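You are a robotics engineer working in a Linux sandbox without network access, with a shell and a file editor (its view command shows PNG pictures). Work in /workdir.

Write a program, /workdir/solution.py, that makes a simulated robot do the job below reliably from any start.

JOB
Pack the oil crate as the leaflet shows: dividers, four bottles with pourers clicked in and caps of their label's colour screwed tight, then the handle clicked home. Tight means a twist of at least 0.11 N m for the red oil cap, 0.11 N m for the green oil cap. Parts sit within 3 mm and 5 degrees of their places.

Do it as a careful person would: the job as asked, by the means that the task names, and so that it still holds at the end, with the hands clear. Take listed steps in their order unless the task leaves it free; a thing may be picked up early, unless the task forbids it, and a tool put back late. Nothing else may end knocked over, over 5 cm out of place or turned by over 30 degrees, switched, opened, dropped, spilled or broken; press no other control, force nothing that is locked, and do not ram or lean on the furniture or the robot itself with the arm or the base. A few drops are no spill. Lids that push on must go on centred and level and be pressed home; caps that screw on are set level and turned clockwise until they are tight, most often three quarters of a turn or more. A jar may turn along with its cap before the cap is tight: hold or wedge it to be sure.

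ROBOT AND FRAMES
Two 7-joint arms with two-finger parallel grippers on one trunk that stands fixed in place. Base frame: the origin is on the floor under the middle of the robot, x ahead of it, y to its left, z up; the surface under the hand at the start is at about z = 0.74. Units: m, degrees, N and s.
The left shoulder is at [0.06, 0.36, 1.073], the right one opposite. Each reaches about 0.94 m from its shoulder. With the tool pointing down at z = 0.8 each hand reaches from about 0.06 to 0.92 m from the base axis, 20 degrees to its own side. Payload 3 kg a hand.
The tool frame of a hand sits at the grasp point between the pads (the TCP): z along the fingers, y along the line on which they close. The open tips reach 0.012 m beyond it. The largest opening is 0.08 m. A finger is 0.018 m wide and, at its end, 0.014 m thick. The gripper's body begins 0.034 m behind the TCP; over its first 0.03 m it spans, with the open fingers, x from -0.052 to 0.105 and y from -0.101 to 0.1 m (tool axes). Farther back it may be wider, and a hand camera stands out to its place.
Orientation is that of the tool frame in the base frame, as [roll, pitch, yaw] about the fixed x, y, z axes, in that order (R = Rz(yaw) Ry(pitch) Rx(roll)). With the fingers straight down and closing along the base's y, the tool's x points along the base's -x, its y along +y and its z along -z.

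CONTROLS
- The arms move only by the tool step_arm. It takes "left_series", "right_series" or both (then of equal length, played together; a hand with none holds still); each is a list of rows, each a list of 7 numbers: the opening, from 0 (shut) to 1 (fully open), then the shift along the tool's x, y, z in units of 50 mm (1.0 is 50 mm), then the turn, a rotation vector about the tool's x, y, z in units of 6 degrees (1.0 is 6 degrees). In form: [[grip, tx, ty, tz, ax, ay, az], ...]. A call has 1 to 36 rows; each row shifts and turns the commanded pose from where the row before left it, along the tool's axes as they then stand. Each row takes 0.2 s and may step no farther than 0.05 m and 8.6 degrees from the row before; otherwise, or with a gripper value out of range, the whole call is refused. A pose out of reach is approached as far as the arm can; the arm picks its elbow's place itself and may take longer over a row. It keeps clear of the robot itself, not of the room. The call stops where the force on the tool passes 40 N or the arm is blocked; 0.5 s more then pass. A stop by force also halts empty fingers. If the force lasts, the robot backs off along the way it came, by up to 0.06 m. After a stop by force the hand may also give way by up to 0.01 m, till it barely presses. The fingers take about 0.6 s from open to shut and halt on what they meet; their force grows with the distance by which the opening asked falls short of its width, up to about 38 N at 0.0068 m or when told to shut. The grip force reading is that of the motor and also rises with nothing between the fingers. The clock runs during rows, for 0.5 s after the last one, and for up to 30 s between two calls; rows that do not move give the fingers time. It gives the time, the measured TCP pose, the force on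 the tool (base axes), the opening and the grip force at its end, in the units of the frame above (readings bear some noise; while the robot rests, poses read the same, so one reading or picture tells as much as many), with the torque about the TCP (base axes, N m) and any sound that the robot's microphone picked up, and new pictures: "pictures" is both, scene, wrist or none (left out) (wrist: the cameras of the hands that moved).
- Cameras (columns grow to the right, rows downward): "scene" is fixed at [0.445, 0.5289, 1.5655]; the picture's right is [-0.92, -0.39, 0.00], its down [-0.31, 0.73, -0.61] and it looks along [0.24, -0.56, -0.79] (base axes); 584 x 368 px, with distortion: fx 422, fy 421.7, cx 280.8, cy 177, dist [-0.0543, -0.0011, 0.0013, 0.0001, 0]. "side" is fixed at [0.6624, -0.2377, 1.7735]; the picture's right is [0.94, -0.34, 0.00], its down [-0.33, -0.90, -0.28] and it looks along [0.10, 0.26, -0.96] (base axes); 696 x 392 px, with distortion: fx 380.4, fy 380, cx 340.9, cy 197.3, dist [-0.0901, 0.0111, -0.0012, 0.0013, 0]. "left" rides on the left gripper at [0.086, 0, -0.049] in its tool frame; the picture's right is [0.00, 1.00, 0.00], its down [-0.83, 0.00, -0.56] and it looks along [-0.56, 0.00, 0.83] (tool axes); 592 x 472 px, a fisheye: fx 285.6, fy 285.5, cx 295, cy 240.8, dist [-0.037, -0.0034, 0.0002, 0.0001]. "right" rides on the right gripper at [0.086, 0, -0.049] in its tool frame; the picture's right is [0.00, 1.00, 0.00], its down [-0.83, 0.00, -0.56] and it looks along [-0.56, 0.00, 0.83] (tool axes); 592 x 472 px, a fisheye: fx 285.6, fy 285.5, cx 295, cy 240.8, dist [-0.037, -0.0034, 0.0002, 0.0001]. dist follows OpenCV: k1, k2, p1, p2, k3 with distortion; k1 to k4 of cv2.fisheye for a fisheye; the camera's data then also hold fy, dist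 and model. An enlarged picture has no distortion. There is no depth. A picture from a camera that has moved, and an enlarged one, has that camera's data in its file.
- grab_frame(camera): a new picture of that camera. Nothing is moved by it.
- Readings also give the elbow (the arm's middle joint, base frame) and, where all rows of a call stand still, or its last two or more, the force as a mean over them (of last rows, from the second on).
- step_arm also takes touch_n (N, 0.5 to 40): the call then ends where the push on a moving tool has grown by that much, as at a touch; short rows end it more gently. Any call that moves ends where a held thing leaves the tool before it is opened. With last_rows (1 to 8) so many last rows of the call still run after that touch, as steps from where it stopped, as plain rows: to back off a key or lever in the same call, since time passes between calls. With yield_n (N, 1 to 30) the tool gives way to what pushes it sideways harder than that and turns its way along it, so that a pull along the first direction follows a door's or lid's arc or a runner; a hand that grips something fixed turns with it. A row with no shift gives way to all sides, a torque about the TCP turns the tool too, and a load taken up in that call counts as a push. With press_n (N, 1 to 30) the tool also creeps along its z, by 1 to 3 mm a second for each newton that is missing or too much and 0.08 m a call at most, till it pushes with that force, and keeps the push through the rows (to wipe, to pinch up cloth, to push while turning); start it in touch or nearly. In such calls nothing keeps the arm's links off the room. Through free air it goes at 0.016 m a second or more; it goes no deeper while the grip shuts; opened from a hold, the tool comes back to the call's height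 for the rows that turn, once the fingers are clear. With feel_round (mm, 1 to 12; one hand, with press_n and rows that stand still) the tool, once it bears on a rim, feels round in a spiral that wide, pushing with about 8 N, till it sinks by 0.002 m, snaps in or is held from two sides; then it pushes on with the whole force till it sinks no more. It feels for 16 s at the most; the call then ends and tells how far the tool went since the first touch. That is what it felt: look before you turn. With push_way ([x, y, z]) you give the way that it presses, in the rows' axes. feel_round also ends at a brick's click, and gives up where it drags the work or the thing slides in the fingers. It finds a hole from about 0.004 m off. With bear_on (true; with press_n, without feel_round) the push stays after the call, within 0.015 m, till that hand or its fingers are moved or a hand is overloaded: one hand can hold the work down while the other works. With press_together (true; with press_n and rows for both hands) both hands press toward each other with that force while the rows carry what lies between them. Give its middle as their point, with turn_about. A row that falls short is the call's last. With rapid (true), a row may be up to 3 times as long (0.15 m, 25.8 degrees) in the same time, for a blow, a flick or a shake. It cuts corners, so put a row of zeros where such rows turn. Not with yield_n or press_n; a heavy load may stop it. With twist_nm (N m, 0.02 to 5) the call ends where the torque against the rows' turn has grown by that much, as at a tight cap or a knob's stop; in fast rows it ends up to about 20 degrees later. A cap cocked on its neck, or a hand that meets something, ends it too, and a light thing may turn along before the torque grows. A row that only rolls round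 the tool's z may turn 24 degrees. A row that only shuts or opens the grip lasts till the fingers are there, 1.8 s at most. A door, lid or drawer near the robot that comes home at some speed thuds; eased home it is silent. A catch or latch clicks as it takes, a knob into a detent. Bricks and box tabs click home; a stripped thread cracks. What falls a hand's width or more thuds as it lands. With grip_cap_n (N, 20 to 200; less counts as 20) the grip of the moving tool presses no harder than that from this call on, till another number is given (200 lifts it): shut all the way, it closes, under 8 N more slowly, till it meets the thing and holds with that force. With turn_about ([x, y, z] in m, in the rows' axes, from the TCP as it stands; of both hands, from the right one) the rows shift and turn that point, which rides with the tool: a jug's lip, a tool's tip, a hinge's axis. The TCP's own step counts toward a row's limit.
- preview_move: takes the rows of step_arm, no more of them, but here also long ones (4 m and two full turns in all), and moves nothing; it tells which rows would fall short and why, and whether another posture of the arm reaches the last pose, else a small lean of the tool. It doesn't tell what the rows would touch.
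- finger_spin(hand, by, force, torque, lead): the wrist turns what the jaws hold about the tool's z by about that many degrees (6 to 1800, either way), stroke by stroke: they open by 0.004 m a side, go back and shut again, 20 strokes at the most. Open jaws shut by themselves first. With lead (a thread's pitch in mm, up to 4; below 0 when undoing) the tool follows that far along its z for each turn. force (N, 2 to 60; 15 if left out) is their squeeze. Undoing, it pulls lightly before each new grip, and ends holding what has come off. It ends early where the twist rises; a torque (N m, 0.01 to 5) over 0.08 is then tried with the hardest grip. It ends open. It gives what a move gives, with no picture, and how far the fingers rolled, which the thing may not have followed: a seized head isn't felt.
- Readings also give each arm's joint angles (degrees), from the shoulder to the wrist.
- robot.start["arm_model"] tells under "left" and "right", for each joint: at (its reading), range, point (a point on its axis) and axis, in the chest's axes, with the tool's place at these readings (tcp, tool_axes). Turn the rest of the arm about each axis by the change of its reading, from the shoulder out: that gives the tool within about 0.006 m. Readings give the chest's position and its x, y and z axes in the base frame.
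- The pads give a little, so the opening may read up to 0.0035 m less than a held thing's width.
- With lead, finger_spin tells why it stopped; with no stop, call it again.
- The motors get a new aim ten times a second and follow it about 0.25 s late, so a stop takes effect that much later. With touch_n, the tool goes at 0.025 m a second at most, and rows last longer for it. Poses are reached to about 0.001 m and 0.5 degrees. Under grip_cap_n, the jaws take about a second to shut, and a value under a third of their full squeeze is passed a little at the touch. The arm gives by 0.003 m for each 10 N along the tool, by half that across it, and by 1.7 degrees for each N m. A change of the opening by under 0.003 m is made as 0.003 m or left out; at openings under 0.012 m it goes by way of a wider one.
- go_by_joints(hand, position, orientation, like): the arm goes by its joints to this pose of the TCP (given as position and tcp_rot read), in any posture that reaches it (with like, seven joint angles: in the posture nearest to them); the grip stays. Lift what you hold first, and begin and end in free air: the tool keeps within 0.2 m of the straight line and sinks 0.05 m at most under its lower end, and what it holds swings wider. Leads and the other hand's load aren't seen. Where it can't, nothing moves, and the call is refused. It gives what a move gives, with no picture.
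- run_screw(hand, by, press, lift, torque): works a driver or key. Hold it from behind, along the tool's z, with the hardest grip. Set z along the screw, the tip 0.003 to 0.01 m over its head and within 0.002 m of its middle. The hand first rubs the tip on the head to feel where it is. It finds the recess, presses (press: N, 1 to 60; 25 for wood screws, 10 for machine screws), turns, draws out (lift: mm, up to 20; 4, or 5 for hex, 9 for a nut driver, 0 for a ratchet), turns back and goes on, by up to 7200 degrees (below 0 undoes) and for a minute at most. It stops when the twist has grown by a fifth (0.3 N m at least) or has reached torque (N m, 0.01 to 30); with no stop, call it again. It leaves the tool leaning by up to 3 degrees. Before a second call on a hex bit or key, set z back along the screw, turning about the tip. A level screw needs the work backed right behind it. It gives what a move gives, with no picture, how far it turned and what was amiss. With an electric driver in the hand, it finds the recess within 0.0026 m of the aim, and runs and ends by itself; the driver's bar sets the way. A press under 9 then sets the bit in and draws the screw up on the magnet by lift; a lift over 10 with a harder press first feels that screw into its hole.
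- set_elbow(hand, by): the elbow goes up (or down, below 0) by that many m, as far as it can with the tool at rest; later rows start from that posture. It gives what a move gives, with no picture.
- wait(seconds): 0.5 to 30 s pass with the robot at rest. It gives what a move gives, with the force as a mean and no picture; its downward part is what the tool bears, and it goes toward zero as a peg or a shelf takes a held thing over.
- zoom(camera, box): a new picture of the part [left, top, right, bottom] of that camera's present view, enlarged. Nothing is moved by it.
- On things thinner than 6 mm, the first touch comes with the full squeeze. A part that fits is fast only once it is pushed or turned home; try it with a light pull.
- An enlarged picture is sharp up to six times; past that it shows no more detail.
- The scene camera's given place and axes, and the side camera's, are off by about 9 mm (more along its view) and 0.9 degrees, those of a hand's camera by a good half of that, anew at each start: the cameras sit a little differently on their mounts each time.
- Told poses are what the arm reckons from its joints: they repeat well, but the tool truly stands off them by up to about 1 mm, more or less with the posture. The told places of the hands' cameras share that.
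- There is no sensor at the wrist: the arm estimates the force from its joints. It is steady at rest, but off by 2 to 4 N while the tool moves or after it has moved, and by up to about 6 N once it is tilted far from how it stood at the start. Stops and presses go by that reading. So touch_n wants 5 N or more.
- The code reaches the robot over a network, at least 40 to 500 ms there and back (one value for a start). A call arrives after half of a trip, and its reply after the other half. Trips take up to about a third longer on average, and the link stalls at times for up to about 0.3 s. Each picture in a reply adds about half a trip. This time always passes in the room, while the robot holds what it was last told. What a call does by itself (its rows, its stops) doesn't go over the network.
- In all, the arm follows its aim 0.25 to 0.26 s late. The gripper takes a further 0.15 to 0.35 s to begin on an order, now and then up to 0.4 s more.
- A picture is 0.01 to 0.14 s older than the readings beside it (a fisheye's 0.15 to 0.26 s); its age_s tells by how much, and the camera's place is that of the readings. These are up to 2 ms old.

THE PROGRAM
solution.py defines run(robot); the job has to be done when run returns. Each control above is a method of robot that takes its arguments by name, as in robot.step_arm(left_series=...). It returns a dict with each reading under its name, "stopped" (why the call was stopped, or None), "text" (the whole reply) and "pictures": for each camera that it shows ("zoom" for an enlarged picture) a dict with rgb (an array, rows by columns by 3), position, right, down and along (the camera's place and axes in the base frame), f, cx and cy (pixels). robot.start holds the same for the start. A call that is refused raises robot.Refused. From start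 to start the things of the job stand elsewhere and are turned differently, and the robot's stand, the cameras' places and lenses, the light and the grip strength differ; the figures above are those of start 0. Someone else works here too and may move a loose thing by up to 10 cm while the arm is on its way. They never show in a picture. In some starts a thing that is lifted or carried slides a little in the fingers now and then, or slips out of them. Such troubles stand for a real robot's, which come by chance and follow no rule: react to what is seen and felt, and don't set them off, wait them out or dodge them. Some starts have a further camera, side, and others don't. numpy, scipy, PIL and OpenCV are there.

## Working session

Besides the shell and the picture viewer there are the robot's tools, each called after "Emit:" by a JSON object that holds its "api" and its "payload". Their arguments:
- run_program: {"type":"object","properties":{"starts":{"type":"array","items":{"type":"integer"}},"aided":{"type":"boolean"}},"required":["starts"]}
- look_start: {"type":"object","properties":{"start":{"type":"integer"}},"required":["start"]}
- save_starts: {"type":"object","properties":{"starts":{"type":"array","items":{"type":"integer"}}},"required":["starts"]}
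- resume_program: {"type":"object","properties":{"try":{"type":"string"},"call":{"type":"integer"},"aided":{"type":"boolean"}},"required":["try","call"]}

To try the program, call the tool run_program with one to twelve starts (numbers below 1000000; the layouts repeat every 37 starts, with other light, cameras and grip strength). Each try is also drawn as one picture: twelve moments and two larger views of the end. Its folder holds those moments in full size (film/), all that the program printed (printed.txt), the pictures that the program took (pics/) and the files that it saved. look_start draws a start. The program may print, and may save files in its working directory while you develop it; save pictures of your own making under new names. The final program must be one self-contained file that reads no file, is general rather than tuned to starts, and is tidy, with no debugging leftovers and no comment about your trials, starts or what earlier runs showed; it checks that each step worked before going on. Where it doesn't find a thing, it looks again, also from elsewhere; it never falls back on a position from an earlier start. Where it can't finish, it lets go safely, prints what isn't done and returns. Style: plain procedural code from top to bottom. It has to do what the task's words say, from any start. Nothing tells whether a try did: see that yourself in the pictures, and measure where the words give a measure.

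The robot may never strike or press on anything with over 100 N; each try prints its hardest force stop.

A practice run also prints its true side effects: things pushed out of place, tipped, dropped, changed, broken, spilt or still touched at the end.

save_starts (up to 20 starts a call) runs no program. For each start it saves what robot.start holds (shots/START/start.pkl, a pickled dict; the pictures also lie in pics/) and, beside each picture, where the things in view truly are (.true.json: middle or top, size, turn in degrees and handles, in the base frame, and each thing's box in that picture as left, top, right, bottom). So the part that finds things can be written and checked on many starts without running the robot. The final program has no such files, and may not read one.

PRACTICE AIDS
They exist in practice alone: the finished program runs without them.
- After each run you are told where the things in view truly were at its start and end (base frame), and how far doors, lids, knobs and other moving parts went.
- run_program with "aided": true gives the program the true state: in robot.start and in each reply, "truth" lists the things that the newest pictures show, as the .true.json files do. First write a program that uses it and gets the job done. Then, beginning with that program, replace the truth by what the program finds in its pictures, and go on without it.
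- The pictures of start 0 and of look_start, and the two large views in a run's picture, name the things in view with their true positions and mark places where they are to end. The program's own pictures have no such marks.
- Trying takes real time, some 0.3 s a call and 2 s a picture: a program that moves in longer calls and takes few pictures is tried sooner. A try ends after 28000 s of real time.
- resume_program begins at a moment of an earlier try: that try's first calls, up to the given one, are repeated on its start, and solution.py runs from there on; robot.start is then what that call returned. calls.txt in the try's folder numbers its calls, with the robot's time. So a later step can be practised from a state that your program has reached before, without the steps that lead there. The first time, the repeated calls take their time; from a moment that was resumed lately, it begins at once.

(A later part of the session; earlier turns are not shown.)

View /workdir/view/f.png

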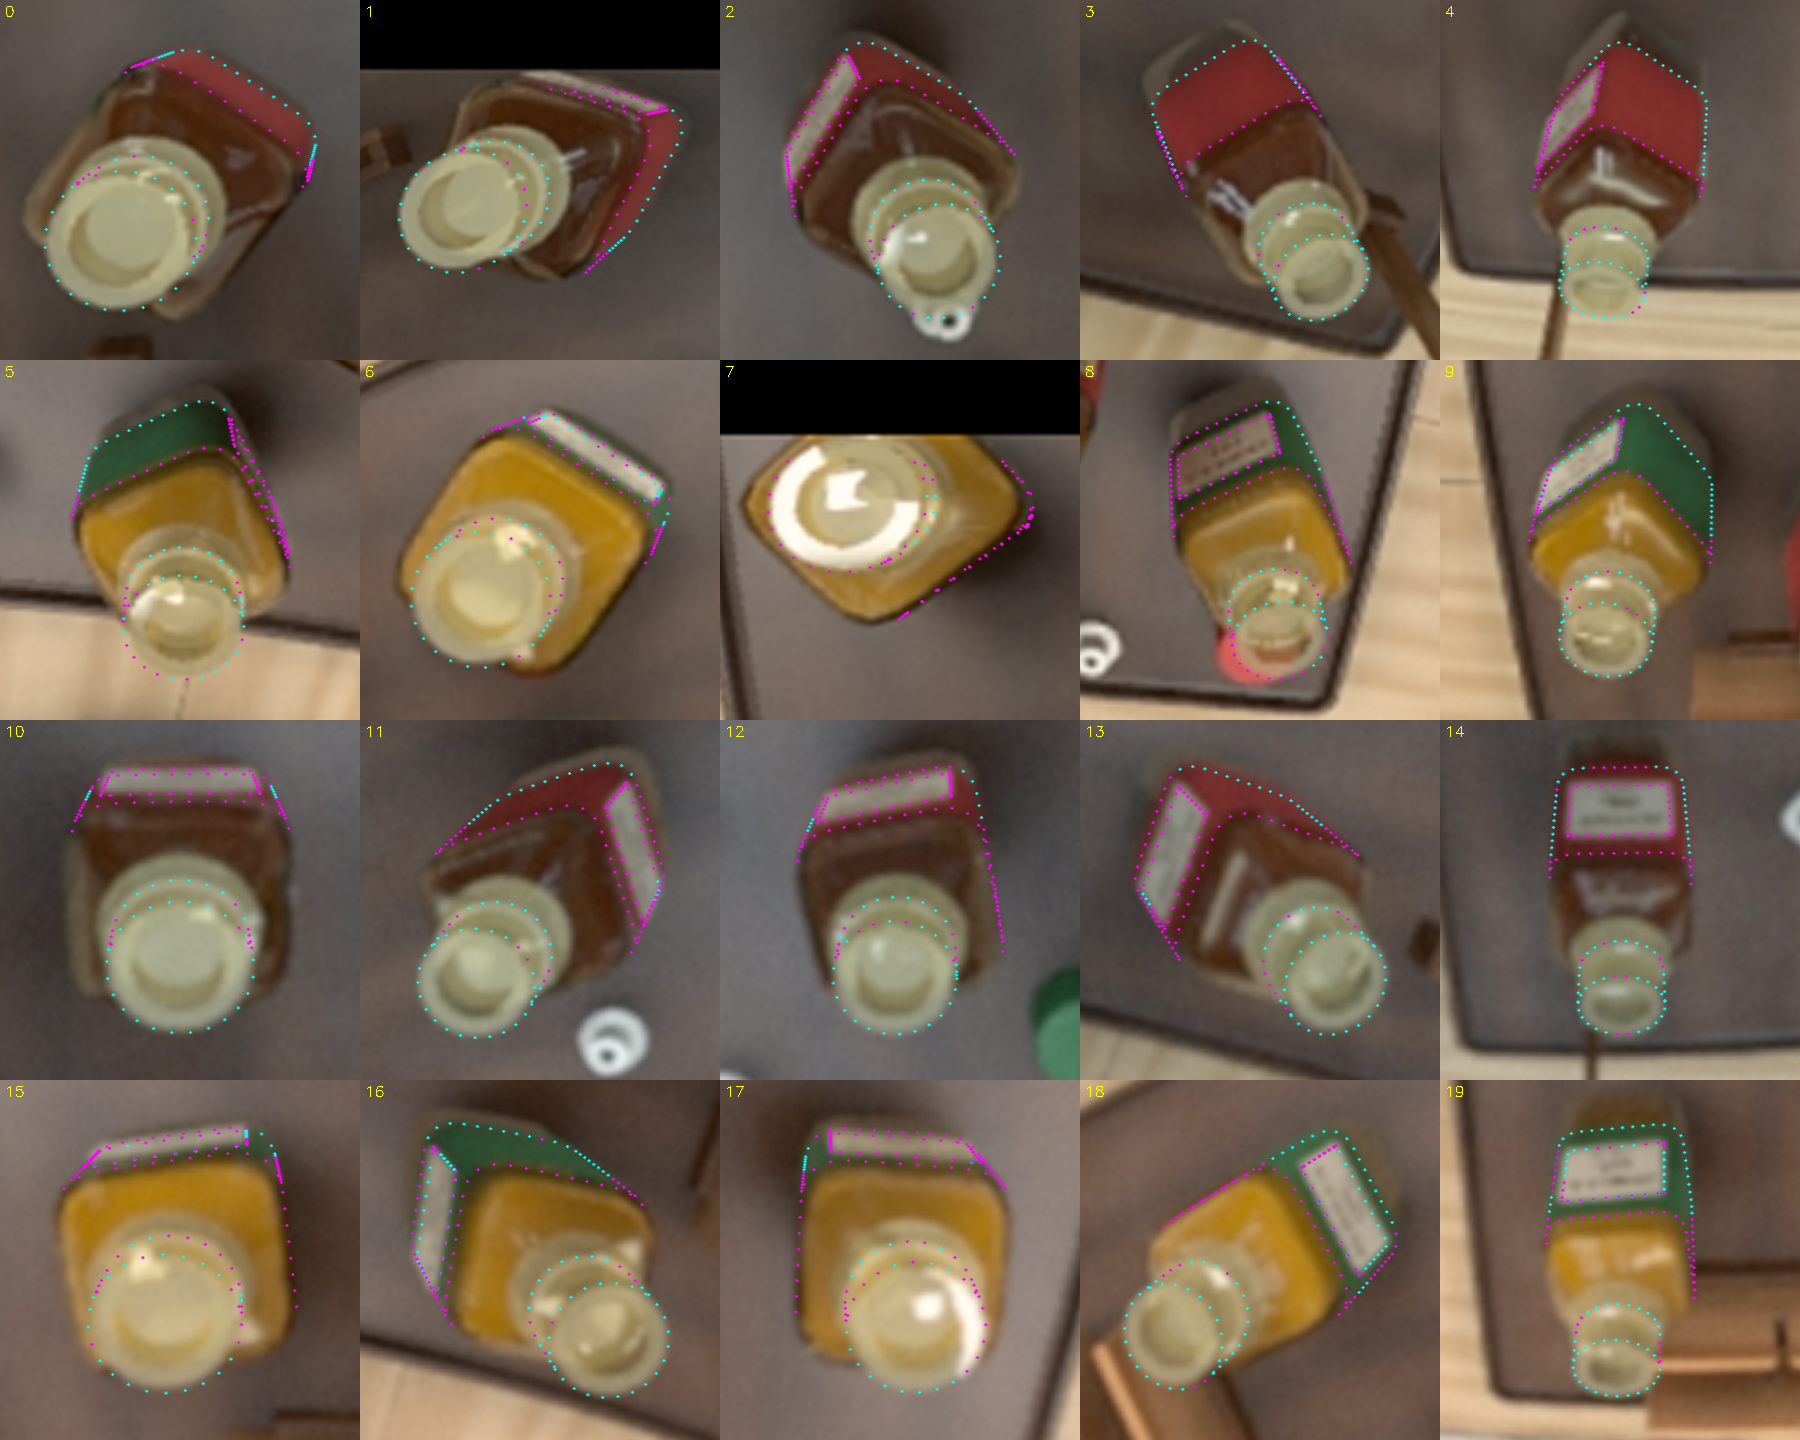

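```bash
cd /workdir; ls; ls src dev tools runs; wc -l src/*.py; cat src/a_geom.py
```

```text
dev
exp1.py
exp2.py
exp3.py
exp4.py
exp5.py
exp6.py
exp7.py
lib0.py
pics
runs
shots
solution.py
src
start0
tools
view
dev:
base.py
cal0.py
cal1.py
cal2.py
cal3.py
cal4.py
cal5.py
col0.py
col1.py
e0.py
fing.pkl
mounts.pkl
mounts2.pkl
ms.pkl
t1.py
t2.py

runs:
003_start0
004_start0
005_start0
005_start5
006_start31
007_start31
008_start5
009_start20
010_start20
011_start20
012_start20
013_start20
014_start0
014_start1
014_start10
014_start11
014_start12
014_start2
014_start3
014_start4
014_start6
014_start7
014_start8
014_start9
015_start0
015_start1
015_start12
015_start2
015_start3
015_start9

src:
a_geom.py
b_view.py
c_fit.py
d_find.py

tools:
geo.py
mont.py
tr.py
  195 src/a_geom.py
   82 src/b_view.py
  241 src/c_fit.py
  173 src/d_find.py
  691 total
"""Packs the oil crate: dividers, bottles, pourers, caps, then the handle.

The hand cameras are calibrated on the fingers and the crate. Parts are found by
colour in several views and measured by fitting their edges, before each grip and
again in the hand. Each step is checked by depth, force and sight. Units: m, degrees.
"""
from types import SimpleNamespace

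import cv2
import numpy as np
from scipy.spatial.transform import Rotation

HANDS = ("left", "right")
SHOULDER = {"left": np.array([0.06, 0.36, 1.073]), "right": np.array([0.06, -0.36, 1.073])}
TABLE = 0.74
TRAY = TABLE + 0.005
UP = np.array([0.0, 0.0, 1.0])

# All that the program knows while it runs; run() fills it.
world = SimpleNamespace()


# ---------------------------------------------------------------- poses

def vec(*values):
    return np.array(values, float)


def heading(yaw):
    return vec(np.cos(np.radians(yaw)), np.sin(np.radians(yaw)), 0)


def bearing(v):
    return np.degrees(np.arctan2(v[1], v[0]))


def wrap(angle, period=360):
    return (angle + period / 2) % period - period / 2


def frame(place=(0, 0, 0), turn=(0, 0, 0)):
    """A 4 x 4 pose from a place and a rotation vector in degrees."""
    pose = np.eye(4)
    pose[:3, :3] = Rotation.from_rotvec(np.radians(turn)).as_matrix()
    pose[:3, 3] = place
    return pose


def upright(x, y, z, yaw=0.0):
    return frame((x, y, z), (0, 0, yaw))


def inverse(pose):
    return np.linalg.inv(pose)


def apply(pose, points):
    return np.asarray(points) @ pose[:3, :3].T + pose[:3, 3]


def shifted(pose, by):
    return frame(by) @ pose


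def turn_of(pose):
    return np.degrees(Rotation.from_matrix(pose[:3, :3]).as_rotvec())


def tilt_of(pose):
    return np.degrees(np.arccos(np.clip(pose[2, 2], -1, 1)))


def yaw_of(pose):
    return bearing(pose[:3, 0])


def apart(a, b):
    """Level distance between the places of two poses."""
    return np.linalg.norm(a[:2, 3] - b[:2, 3])


def grid(*axes):
    return np.stack(np.meshgrid(*axes, indexing="ij"), -1).reshape(-1, len(axes))


def span(half, step):
    count = round(half / step)
    return np.arange(-count, count + 1) * step


# ---------------------------------------------------------------- shapes of the parts

def prism(outline, low, high, tint, pose=np.eye(4), smooth=False):
    """A convex solid: an outline in mm, counter-clockwise, drawn out along z."""
    outline, low, high = np.array(outline) / 1000, low / 1000, high / 1000
    count = len(outline)
    sides = np.roll(outline, -1, axis=0) - outline
    normals = np.c_[sides[:, 1], -sides[:, 0], np.zeros(count)]
    normals = np.vstack([normals / np.linalg.norm(normals, axis=1)[:, None], -UP, UP]) @ pose[:3, :3].T
    foot = apply(pose, np.c_[outline, np.full(count, low)])
    top = apply(pose, np.c_[outline, np.full(count, high)])
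    edges = []
    for i in range(count):
        j = (i + 1) % count
        edges += [(foot[i], foot[j], normals[i], normals[-2], False),
                  (top[i], top[j], normals[i], normals[-1], False),
                  (foot[j], top[j], normals[i], normals[j], smooth)]
    offsets = (normals * np.vstack([foot, foot[:1], top[:1]])).sum(1)
    return SimpleNamespace(normals=normals, offsets=offsets, edges=edges, tint=tint, corners=np.vstack([foot, top]))


def block(xs, ys, zs, tint=None, pose=np.eye(4)):
    (x0, x1), (y0, y1) = sorted(xs), sorted(ys)
    return prism([(x0, y0), (x1, y0), (x1, y1), (x0, y1)], *sorted(zs), tint, pose)


def drum(radius, low, high, tint, pose=np.eye(4)):
    return prism([radius * heading(a)[:2] for a in np.arange(0, 360, 15)], low, high, tint, pose, True)


def rounded(half, radius, low, high, tint):
    outline = [(half - radius) * 2 ** 0.5 * heading(45 + k)[:2] + radius * heading(k + a)[:2]
               for k in (0, 90, 180, 270) for a in (0, 30, 60, 90)]
    return prism(outline, low, high, tint, smooth=True)


def depth_in(solid, points):
    return (solid.offsets - points @ solid.normals.T).min(-1)


def shape(solids, step):
    """Samples the edges of some solids, and fills them with points; solids without a tint show no edge."""
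    rows, tints = [], []
    for solid in solids:
        for a, b, first, second, smooth in solid.edges if solid.tint else ():
            length = np.linalg.norm(b - a)
            count = max(1, round(length / step), min(3, int(length / 0.0016)) * (len(solid.edges) == 12))
            points = a + ((np.arange(count) + 0.5) / count)[:, None] * (b - a)
            for other in solids:
                if other is not solid and other.tint:
                    points = points[depth_in(other, points) < -1e-5]
            rows += [np.r_[point, (b - a) / length, first, second, smooth] for point in points]
            tints += [solid.tint] * len(points)
    rows = np.array(rows)
    corners = np.vstack([solid.corners for solid in solids])
    low, high = corners.min(0), corners.max(0)
    cloud = grid(*[np.linspace(a + 1e-4, b - 1e-4, int((b - a) / 0.009) + 2) for a, b in zip(low, high)])
    cloud = cloud[np.any([depth_in(solid, cloud) > 0 for solid in solids], axis=0)]
    return SimpleNamespace(solids=solids, points=rows[:, :3], tangents=rows[:, 3:6], faces=(rows[:, 6:9], rows[:, 9:12]),
                           smooth=rows[:, 12] > 0, tints=np.array(tints), low=low, high=high, middle=(low + high) / 2,
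                           hull=block(*1000 * np.array([low, high]).T),                           cloud=np.vstack([cloud, corners]))


def crate_shape():
    """The sockets lie on its x axis."""
    solids = [block((-52, 52), (-52, 52), (0, 8))]
    for k in range(4):
        side = upright(0, 0, 0, 90 * k)
        solids += [block((51.2, 60), (3.1, 60), (0, 66), "pine", side), block((51.2, 60), (-51.2, -3.1), (0, 66), "pine", side),
                   block((54.9, 60), (-3.1, 3.1), (0, 66), "pine", side)]
        if k % 2 == 0:
            solids += [block((67, 70.5), (-14.3, 14.3), (31, 60), "brass", side), block((60, 67), (10.3, 14.3), (31, 60), "brass", side),
                       block((60, 67), (-14.3, -10.3), (31, 60), "brass", side)]
    return shape(solids, 0.005)


def divider_shape():
    """The slot opens toward its z axis."""
    return shape([block((3, 54), (-2.5, 2.5), (0, 56), "pine"), block((-54, -3), (-2.5, 2.5), (0, 56), "pine"),
                  block((-3, 3), (-2.5, 2.5), (0, 28), "pine")], 0.004)


def bottle_shape(colour):
    """The white labels face along its y axis."""
    labels = [block((-17, 17), (side * 23.2, side * 23.3), (40.5, 70.5), "paper") for side in (1, -1)]
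    return shape([rounded(22.5, 8, 0, 98, None), drum(15, 98, 112, None), drum(13, 112, 128, "glass"),
                  rounded(23, 8, 28, 80, colour)] + labels, 0.004)


def handle_shape():
    bar = frame((0, 0, 0.15), (0, 90, 0))
    return shape([block((60.5, 66), (-9, 9), (0, 160), "walnut"), block((-66, -60.5), (-9, 9), (0, 160), "walnut"),
                  drum(6.5, -60.5, 60.5, "walnut", bar)], 0.005)


SHAPES = {
    "crate": crate_shape(),
    "divider": divider_shape(),
    "red bottle": bottle_shape("red"),
    "green bottle": bottle_shape("green"),
    "pourer": shape([drum(7.7, 0, 9, "white"), drum(11, 9, 11.5, "white"), drum(6, 11.5, 23, "white"), drum(2.7, 23.02, 23.04, "any")], 0.003),
    "red cap": shape([drum(16, 0, 30, "red")], 0.004),
    "green cap": shape([drum(16, 0, 30, "green")], 0.004),
    "handle": handle_shape(),
}
```

```bash
cd /workdir; cat src/b_view.py src/c_fit.py
```

```text
# ---------------------------------------------------------------- pictures

NOMINAL_MOUNT = frame((0.086, 0, -0.049), (0, -34.2, 0)) @ frame(turn=(0, 0, 90))

# Straight edges of one finger in the tool's axes, from its pad's face, in mm.
FINGER_EDGES = np.array([
    [9.16, 9.4, 6.41, 9.29, 9.35, -2.83], [5.43, 8.07, -6.46, -4.68, 8.04, -6.53], [-8.2, 6.41, -6.3, -8.2, 1.87, -6.2],
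    [8.55, 11.28, 9.56, 8.55, 2.15, 9.56], [9.19, 14.31, 6.6, 9.3, 14.3, -1.83], [9.84, 16.43, -8.41, 10.83, 22.9, -19.71],
    [11.02, 25.12, -25.31, 11.1, 25.09, -31.1], [-8.18, 9.37, -9.53, -9.32, 14.47, -17.98]]) / 1000
PALM_EDGE = np.array([[14.8, -60, -35.1, 14.8, 60, -35.1]]) / 1000


def make_view(hand, picture, place, width):
    """A picture as logarithmic brightness and two hues, with the pose of the tool that took it."""
    axes = np.column_stack([picture["right"], picture["down"], picture["along"]])
    tool = frame(place)
    tool[:3, :3] = Rotation.from_matrix(axes @ NOMINAL_MOUNT[:3, :3].T).as_matrix()
    mix = np.array([[0.33, 1, 0], [0.45, -1, 1], [0.22, 0, -1]], np.float32)
    image = cv2.GaussianBlur(np.log(picture["rgb"].astype(np.float32) + 20) @ mix, (0, 0), 0.8)
    return SimpleNamespace(hand=hand, image=image, tool=tool, width=width, maps={}, rgb=picture["rgb"],
                           focal=vec(picture["f"], picture.get("fy", picture["f"])), middle=vec(picture["cx"], picture["cy"]),
                           lens=picture["dist"] if picture.get("model") == "fisheye" else None)


def camera_of(view):
    return view.tool @ world.mount[view.hand]


def pixels(view, points):
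    """Where points given in the camera's axes show in its picture."""
    if view.lens is None:
        scale = 1 / np.maximum(points[..., 2], 1e-4)
    else:
        radius = np.hypot(points[..., 0], points[..., 1]) + 1e-9
        angle = np.arctan2(radius, points[..., 2])
        scale = angle * np.polyval([*view.lens[3::-1], 1], angle * angle) / radius
    return view.middle + view.focal * points[..., :2] * scale[..., None]


def project(view, points):
    return pixels(view, apply(inverse(camera_of(view)), points))


def in_picture(view, spots):
    rows, columns = view.image.shape[:2]
    inside = (spots.min(-1) > 5) & (spots[..., 0] < columns - 6) & (spots[..., 1] < rows - 6)
    return inside if view.lens is None else inside & (np.linalg.norm(spots - view.middle, axis=-1) < 282)


def sample(image, spots):
    flat = spots.reshape(-1, 2).astype(np.float32)
    padded = np.vstack([flat, np.zeros((-len(flat) % 512, 2), np.float32)]).reshape(-1, 512, 2)
    values = cv2.remap(image, padded, None, cv2.INTER_LINEAR, borderMode=cv2.BORDER_REPLICATE)
    return values.reshape(-1, *image.shape[2:])[:len(flat)].reshape(spots.shape[:-1] + image.shape[2:])


def hidden(eye, points, solids):
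    """Which points lie behind one of the solids, seen from the eye."""
    rays = points - eye
    reach = 1 - 0.0006 / np.linalg.norm(rays, axis=1)
    behind = np.zeros(len(points), bool)
    for solid in solids:
        room, speed = solid.offsets - 5e-5 - solid.normals @ eye, rays @ solid.normals.T
        steps = room / np.where(abs(speed) < 1e-12, 1e-12, speed)
        enter = np.where(speed <= -1e-12, steps, 0).max(1)
        behind |= enter < np.minimum(np.where(speed > -1e-12, steps, 1).min(1), reach)
    return behind


def hand_solids(width):
    half = 500 * width
    solids = [block((-34, 22), (-105, 105), (-130, -33))]
    for side in (1, -1):
        solids += [block((-10, 10), (side * half, side * (half + 16)), (-8, 11)),
                   block((-12, 12), (side * (half + 7), side * (half + 27)), (-34, -8))]
    return solids


def behind_hand(view, points):
    return hidden(world.mount[view.hand][:3, 3], apply(inverse(view.tool), points), hand_solids(view.width))


def ramp(values, zero, one):
    return np.clip((values - zero) / (one - zero), 0, 1)


def tint_map(view, tint):
    """How much each pixel looks like a material, judged against the wood of the table."""
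    if tint not in view.maps:
        light, red, yellow = np.moveaxis(view.image - world.wood[view.hand], 2, 0)
        pale = ramp(red, -0.05, -0.1) * ramp(red, -0.3, -0.22) * ramp(yellow, -0.07, -0.13)
        if tint == "red":
            likeness = ramp(red, 0.2, 0.4) * ramp(yellow - 0.3 * red, -0.14, -0.24)
        elif tint == "green":
            likeness = ramp(red, -0.2, -0.36)
        elif tint == "white":
            likeness = pale * ramp(light, -0.5, -0.2)
        elif tint == "paper":
            likeness = pale * ramp(light, -0.9, -0.6)
        elif tint == "pine":
            likeness = ramp(red, 0.035, 0.075) * ramp(red, 0.38, 0.3) * ramp(yellow, -0.04, 0.02) * ramp(yellow, 0.34, 0.26)
        elif tint == "walnut":
            likeness = ramp(red + 0.4 * yellow, 0.03, 0.08) * ramp(red, 0.42, 0.32) * ramp(light, 0.0, -0.2) * ramp(yellow, 0.34, 0.26)
        elif tint == "brass":
            likeness = ramp(yellow - red, 0.05, 0.16) * ramp(red, -0.2, -0.12)
        elif tint == "glass":
            likeness = ramp(red, -0.02, -0.06) * ramp(red, -0.26, -0.18) * ramp(yellow, -0.1, -0.04) * ramp(light, -0.9, -0.6)
        elif tint == "table":
            likeness = ramp(abs(red), 0.1, 0.06) * ramp(abs(yellow - 0.01), 0.12, 0.07) * ramp(light, -0.6, -0.4)
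        else:
            likeness = np.ones_like(light)
        view.maps[tint] = likeness.astype(np.float32)
    return view.maps[tint]


# ---------------------------------------------------------------- fitting edges

def pose_in(thing, view):
    """Where a thing was when the picture was taken: a held one rides with its tool."""
    return view.tool @ thing.grip if thing.holder == view.hand else thing.pose


def in_sight(view, points, apart_from):
    """Which points are in the picture and behind neither the hand nor a known thing."""
    eye = camera_of(view)[:3, 3]
    seen = in_picture(view, project(view, points)) & ~behind_hand(view, points)
    for other in world.things:
        if other is not apart_from and seen.any():
            back = inverse(pose_in(other, view))
            own_eye, own_points = apply(back, eye), apply(back, points)
            near = seen & hidden(own_eye, own_points, [SHAPES[other.kind].hull])
            if near.any():
                seen[near] = ~hidden(own_eye, own_points[near], SHAPES[other.kind].solids)
    return seen


def outline(view, thing, pose, limit=400):
    """Samples of the edges that the thing would show at this pose, in its own axes."""
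    model = SHAPES[thing.kind]
    eye = apply(inverse(pose), camera_of(view)[:3, 3])
    first, second = [((eye - model.points) * face).sum(1) > 0 for face in model.faces]
    keep = np.flatnonzero(np.where(model.smooth, first != second, first | second))
    keep = keep[~hidden(eye, model.points[keep], model.solids)]
    keep = keep[in_sight(view, apply(pose, model.points[keep]), thing)]
    keep = keep[np.unique(np.linspace(0, len(keep) - 1, min(limit, len(keep))).astype(int))]
    return SimpleNamespace(view=view, points=model.points[keep], tangents=model.tangents[keep], tints=model.tints[keep],
                           inward=-(model.faces[0] + model.faces[1])[keep], crease=(first & second)[keep])


def trace(edges, pose):
    """Pixel places of edge samples at a pose in the camera's axes, and their normals toward the inside."""
    spots = pixels(edges.view, apply(pose, edges.points))
    along = pixels(edges.view, apply(pose, edges.points + 1e-4 * edges.tangents)) - spots
    inward = pixels(edges.view, apply(pose, edges.points + 1e-4 * edges.inward)) - spots
    normals = along[:, ::-1] * [1, -1] / (np.linalg.norm(along, axis=1)[:, None] + 1e-12)
    return spots, normals * np.where((normals * inward).sum(1) < 0, -1, 1)[:, None]


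def tint_at(edges, spots):
    likeness = np.zeros(spots.shape[:-1], np.float32)
    for tint in set(edges.tints):
        likeness[edges.tints == tint] = sample(tint_map(edges.view, tint), spots[edges.tints == tint])
    return likeness


def contrast(edges, spots, normals, gap):
    """The step across each sample, and how well the colours on its two sides suit the thing."""
    image = edges.view.image
    step = np.linalg.norm(sample(image, spots + gap * normals) - sample(image, spots - gap * normals), axis=-1)
    inner, outer = [tint_at(edges, spots + side * max(gap, 2.5) * normals) for side in (1, -1)]
    either = edges.crease[:, None] | (edges.tints == "any")[:, None]
    return step, 0.15 + 0.85 * inner * np.where(either, 1, 1 - 0.4 * outer)


def slopes(all_edges, poses, values, free):
    """How the samples' pixels move with each of the free values."""
    moved = []
    for nudged in [values] + [values + 1e-5 * np.eye(len(values))[k] for k in free]:
        moved.append(np.vstack([pixels(edges.view, apply(pose, edges.points)) for edges, pose in zip(all_edges, poses(nudged))]))
    rates = (np.stack(moved[1:], -1) - moved[0][..., None]) / 1e-5
    return np.split(rates, np.cumsum([len(edges.points) for edges in all_edges])[:-1])


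def search(all_edges, poses, values, ranges):
    """Tries a grid of values within the ranges and returns those under which the edges show best."""
    free = np.flatnonzero(ranges)
    count = {1: 20, 2: 12, 3: 7, 4: 4}[len(free)]
    tries = grid(*[span(ranges[k], ranges[k] / count) for k in free])
    score = np.zeros(len(tries))
    for edges, pose, rates in zip(all_edges, poses(values), slopes(all_edges, poses, values, free)):
        spots, normals = trace(edges, pose)
        gap = np.clip(0.8 * np.median(np.linalg.norm(np.einsum("nik,ni->nk", rates, normals) * ranges[free] / count, axis=1)), 1.3, 8)
        step, suits = contrast(edges, spots[:, None] + np.einsum("nik,tk->nti", rates, tries), normals[:, None], gap)
        score += (step / (step + 0.15) * suits).sum(0)
    best = values.copy()
    best[free] += tries[np.argmax(score * (1 - 0.03 * ((tries / ranges[free]) ** 2).sum(1)))]
    return best


def nearest_edge(edges, pose, window):
    """Offset in pixels to the likeliest edge across each sample, and a weight for it."""
    spots, normals = trace(edges, pose)
    offsets = span(2 * window + 1, 0.5)
    line = spots[:, None] + normals[:, None] * offsets[:, None]
    sideways = normals[:, None, ::-1] * [1, -1]
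    step, suits = np.mean([contrast(edges, line + k * sideways, normals[:, None], 1.0) for k in (-1.2, 0, 1.2)], axis=0)
    peak = (step >= np.roll(step, -1, 1)) & (step > np.roll(step, 1, 1))
    peak[:, [0, -1]] = False
    best = np.clip((peak * suits * step / (step + 0.15) * np.exp(-0.5 * (offsets / window) ** 2)).argmax(1), 1, len(offsets) - 2)
    rows = np.arange(len(best))
    before, top, after = step[rows, best - 1], step[rows, best], step[rows, best + 1]
    offset = offsets[best] + peak[rows, best] * 0.25 * (before - after) / np.minimum(before - 2 * top + after, -1e-6)
    return offset, peak[rows, best] * suits[rows, best] * ramp(top, 0.025, 0.1), normals


def settle(all_edges, poses, values, spreads, windows):
    """Robust least squares on the edges; returns the values and the share of the samples that agree."""
    free = np.flatnonzero(spreads)
    values, start = values.copy(), values[free]
    for window in windows:
        found = [nearest_edge(edges, pose, window) for edges, pose in zip(all_edges, poses(values))]
        offset, weight, normals = [np.concatenate(part) for part in zip(*found)]
        rates = np.einsum("nik,ni->nk", np.vstack(slopes(all_edges, poses, values, free)), normals)
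        stiffness, change = 1 / spreads[free] ** 2, np.zeros(len(free))
        for scale in (1, 0.6, 0.4):
            weighted = rates.T * weight / (1 + ((offset - rates @ change) / (window * scale)) ** 2) ** 2
            change = np.linalg.solve(weighted @ rates + np.diag(stiffness), weighted @ offset + stiffness * (start - values[free]))
        values[free] += change
    return values, np.mean(weight * ramp(abs(offset - rates @ change), 2.0, 1.0))


def fit_pose(thing, views, ranges, spreads, pivot=None):
    """Fits a thing to its edges. Ranges and spreads are shifts and turns in the pivot's axes.

    Returns the pose (of a held thing: in the tool's axes), how well it fits, and how many samples told.
    """
    pose = thing.grip if thing.holder else thing.pose
    pivot = frame(apply(pose, SHAPES[thing.kind].middle)) if pivot is None else pivot
    bases = [view.tool if thing.holder else np.eye(4) for view in views]
    ranges, spreads = np.array(ranges, float), np.array(spreads, float)
    quality = count = 0
    for scale in (1, 0.25, 0):
        if scale and not ranges.any():
            continue
        seen = [(outline(view, thing, base @ pose, 400 if scale == 0 else 40 + 120 // len(views)), inverse(camera_of(view)) @ base)
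                for view, base in zip(views, bases)]
        seen = [(edges, lens) for edges, lens in seen if len(edges.points) > 5]
        if not seen:
            return pose, 0, 0

        def moved(values):
            return pivot @ frame(values[:3], values[3:]) @ inverse(pivot) @ pose

        def poses(values):
            changed = moved(values)
            return [lens @ changed for _, lens in seen]

        all_edges = [edges for edges, _ in seen]
        if scale:
            values = search(all_edges, poses, np.zeros(6), ranges * scale)
        else:
            values, quality = settle(all_edges, poses, np.zeros(6), spreads, (3, 2, 1.5))
            count = sum(len(edges.points) for edges in all_edges)
        pose = moved(values)
    return pose, quality, count


def finger_edges(view, with_palm):
    half = vec(0, view.width / 2, 0, 0, view.width / 2, 0)
    lines = [(FINGER_EDGES + half) * [1, side, 1, 1, side, 1] for side in (1, -1)] + [PALM_EDGE] * (2 * with_palm)
    starts, ends = np.vstack(lines)[:, :3], np.vstack(lines)[:, 3:]
    points = np.vstack([starts + part * (ends - starts) for part in np.linspace(0, 1, 6)])
    tangents = np.tile((ends - starts) / np.linalg.norm(ends - starts, axis=1)[:, None], (6, 1))
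    seen = in_picture(view, pixels(view, apply(inverse(world.mount[view.hand]), points)))
    return SimpleNamespace(view=view, points=points[seen], tangents=tangents[seen], inward=tangents[seen],
                           tints=np.full(seen.sum(), "any"), crease=np.ones(seen.sum(), bool))


def remounted(hand, values):
    """The camera's mount after a shift, and a turn about the grasp point."""
    return frame(values[:3], values[3:6]) @ world.mount[hand]


def calibrate_on_fingers(hand, views):
    for ranges in (vec(0.018, 0.014, 0.024, 0, 0, 0), vec(0.004, 0.004, 0.004, 0, 0, 0), None):
        all_edges = [finger_edges(view, True) for view in views]

        def poses(values):
            return [inverse(remounted(hand, values))] * len(views)

        if ranges is None:
            values, quality = settle(all_edges, poses, np.zeros(6), vec(0.01, 0.01, 0.01, 0.6, 0.6, 0.6), (3, 2, 1.5, 1.2, 1.2))
        else:
            values = search(all_edges, poses, np.zeros(6), ranges)
        world.mount[hand] = remounted(hand, values)
    return quality


def calibrate_on_crate(hand, views):
    """Trims the mount so that the fingers still fit and all views agree on one place of the crate."""
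    crate = world.crate
    on_fingers = [finger_edges(view, False) for view in views]
    on_crate = [edges for edges in (outline(view, crate, crate.pose) for view in views) if len(edges.points) > 30]

    def poses(values):
        back = inverse(remounted(hand, values))
        pose = crate.pose @ frame(values[6:9], (0, 0, values[9]))
        return [back] * len(on_fingers) + [back @ inverse(edges.view.tool) @ pose for edges in on_crate]

    spreads = vec(0.001, 0.001, 0.001, 0.4, 0.4, 0.4, 0.002, 0.002, 0.001, 1)
    values, _ = settle(on_fingers + on_crate, poses, np.zeros(10), spreads, (2.5, 2, 1.5, 1.2, 1.2))
    world.mount[hand] = remounted(hand, values)
    return values


def measure_wood(hand, views):
    """The colour that this hand's camera gives the table."""
    points = grid(np.arange(0.58, 0.9, 0.01), np.arange(-0.5, 0.45, 0.01), [TABLE])
    colours = np.vstack([sample(view.image, project(view, points))[in_sight(view, points, None)] for view in views])
    light, red, yellow = colours.T
    world.wood[hand] = np.median(colours[(light > np.percentile(light, 40)) & (yellow > 0.12) & (yellow < 0.5) & (abs(red - 0.15) < 0.17)], axis=0)
```

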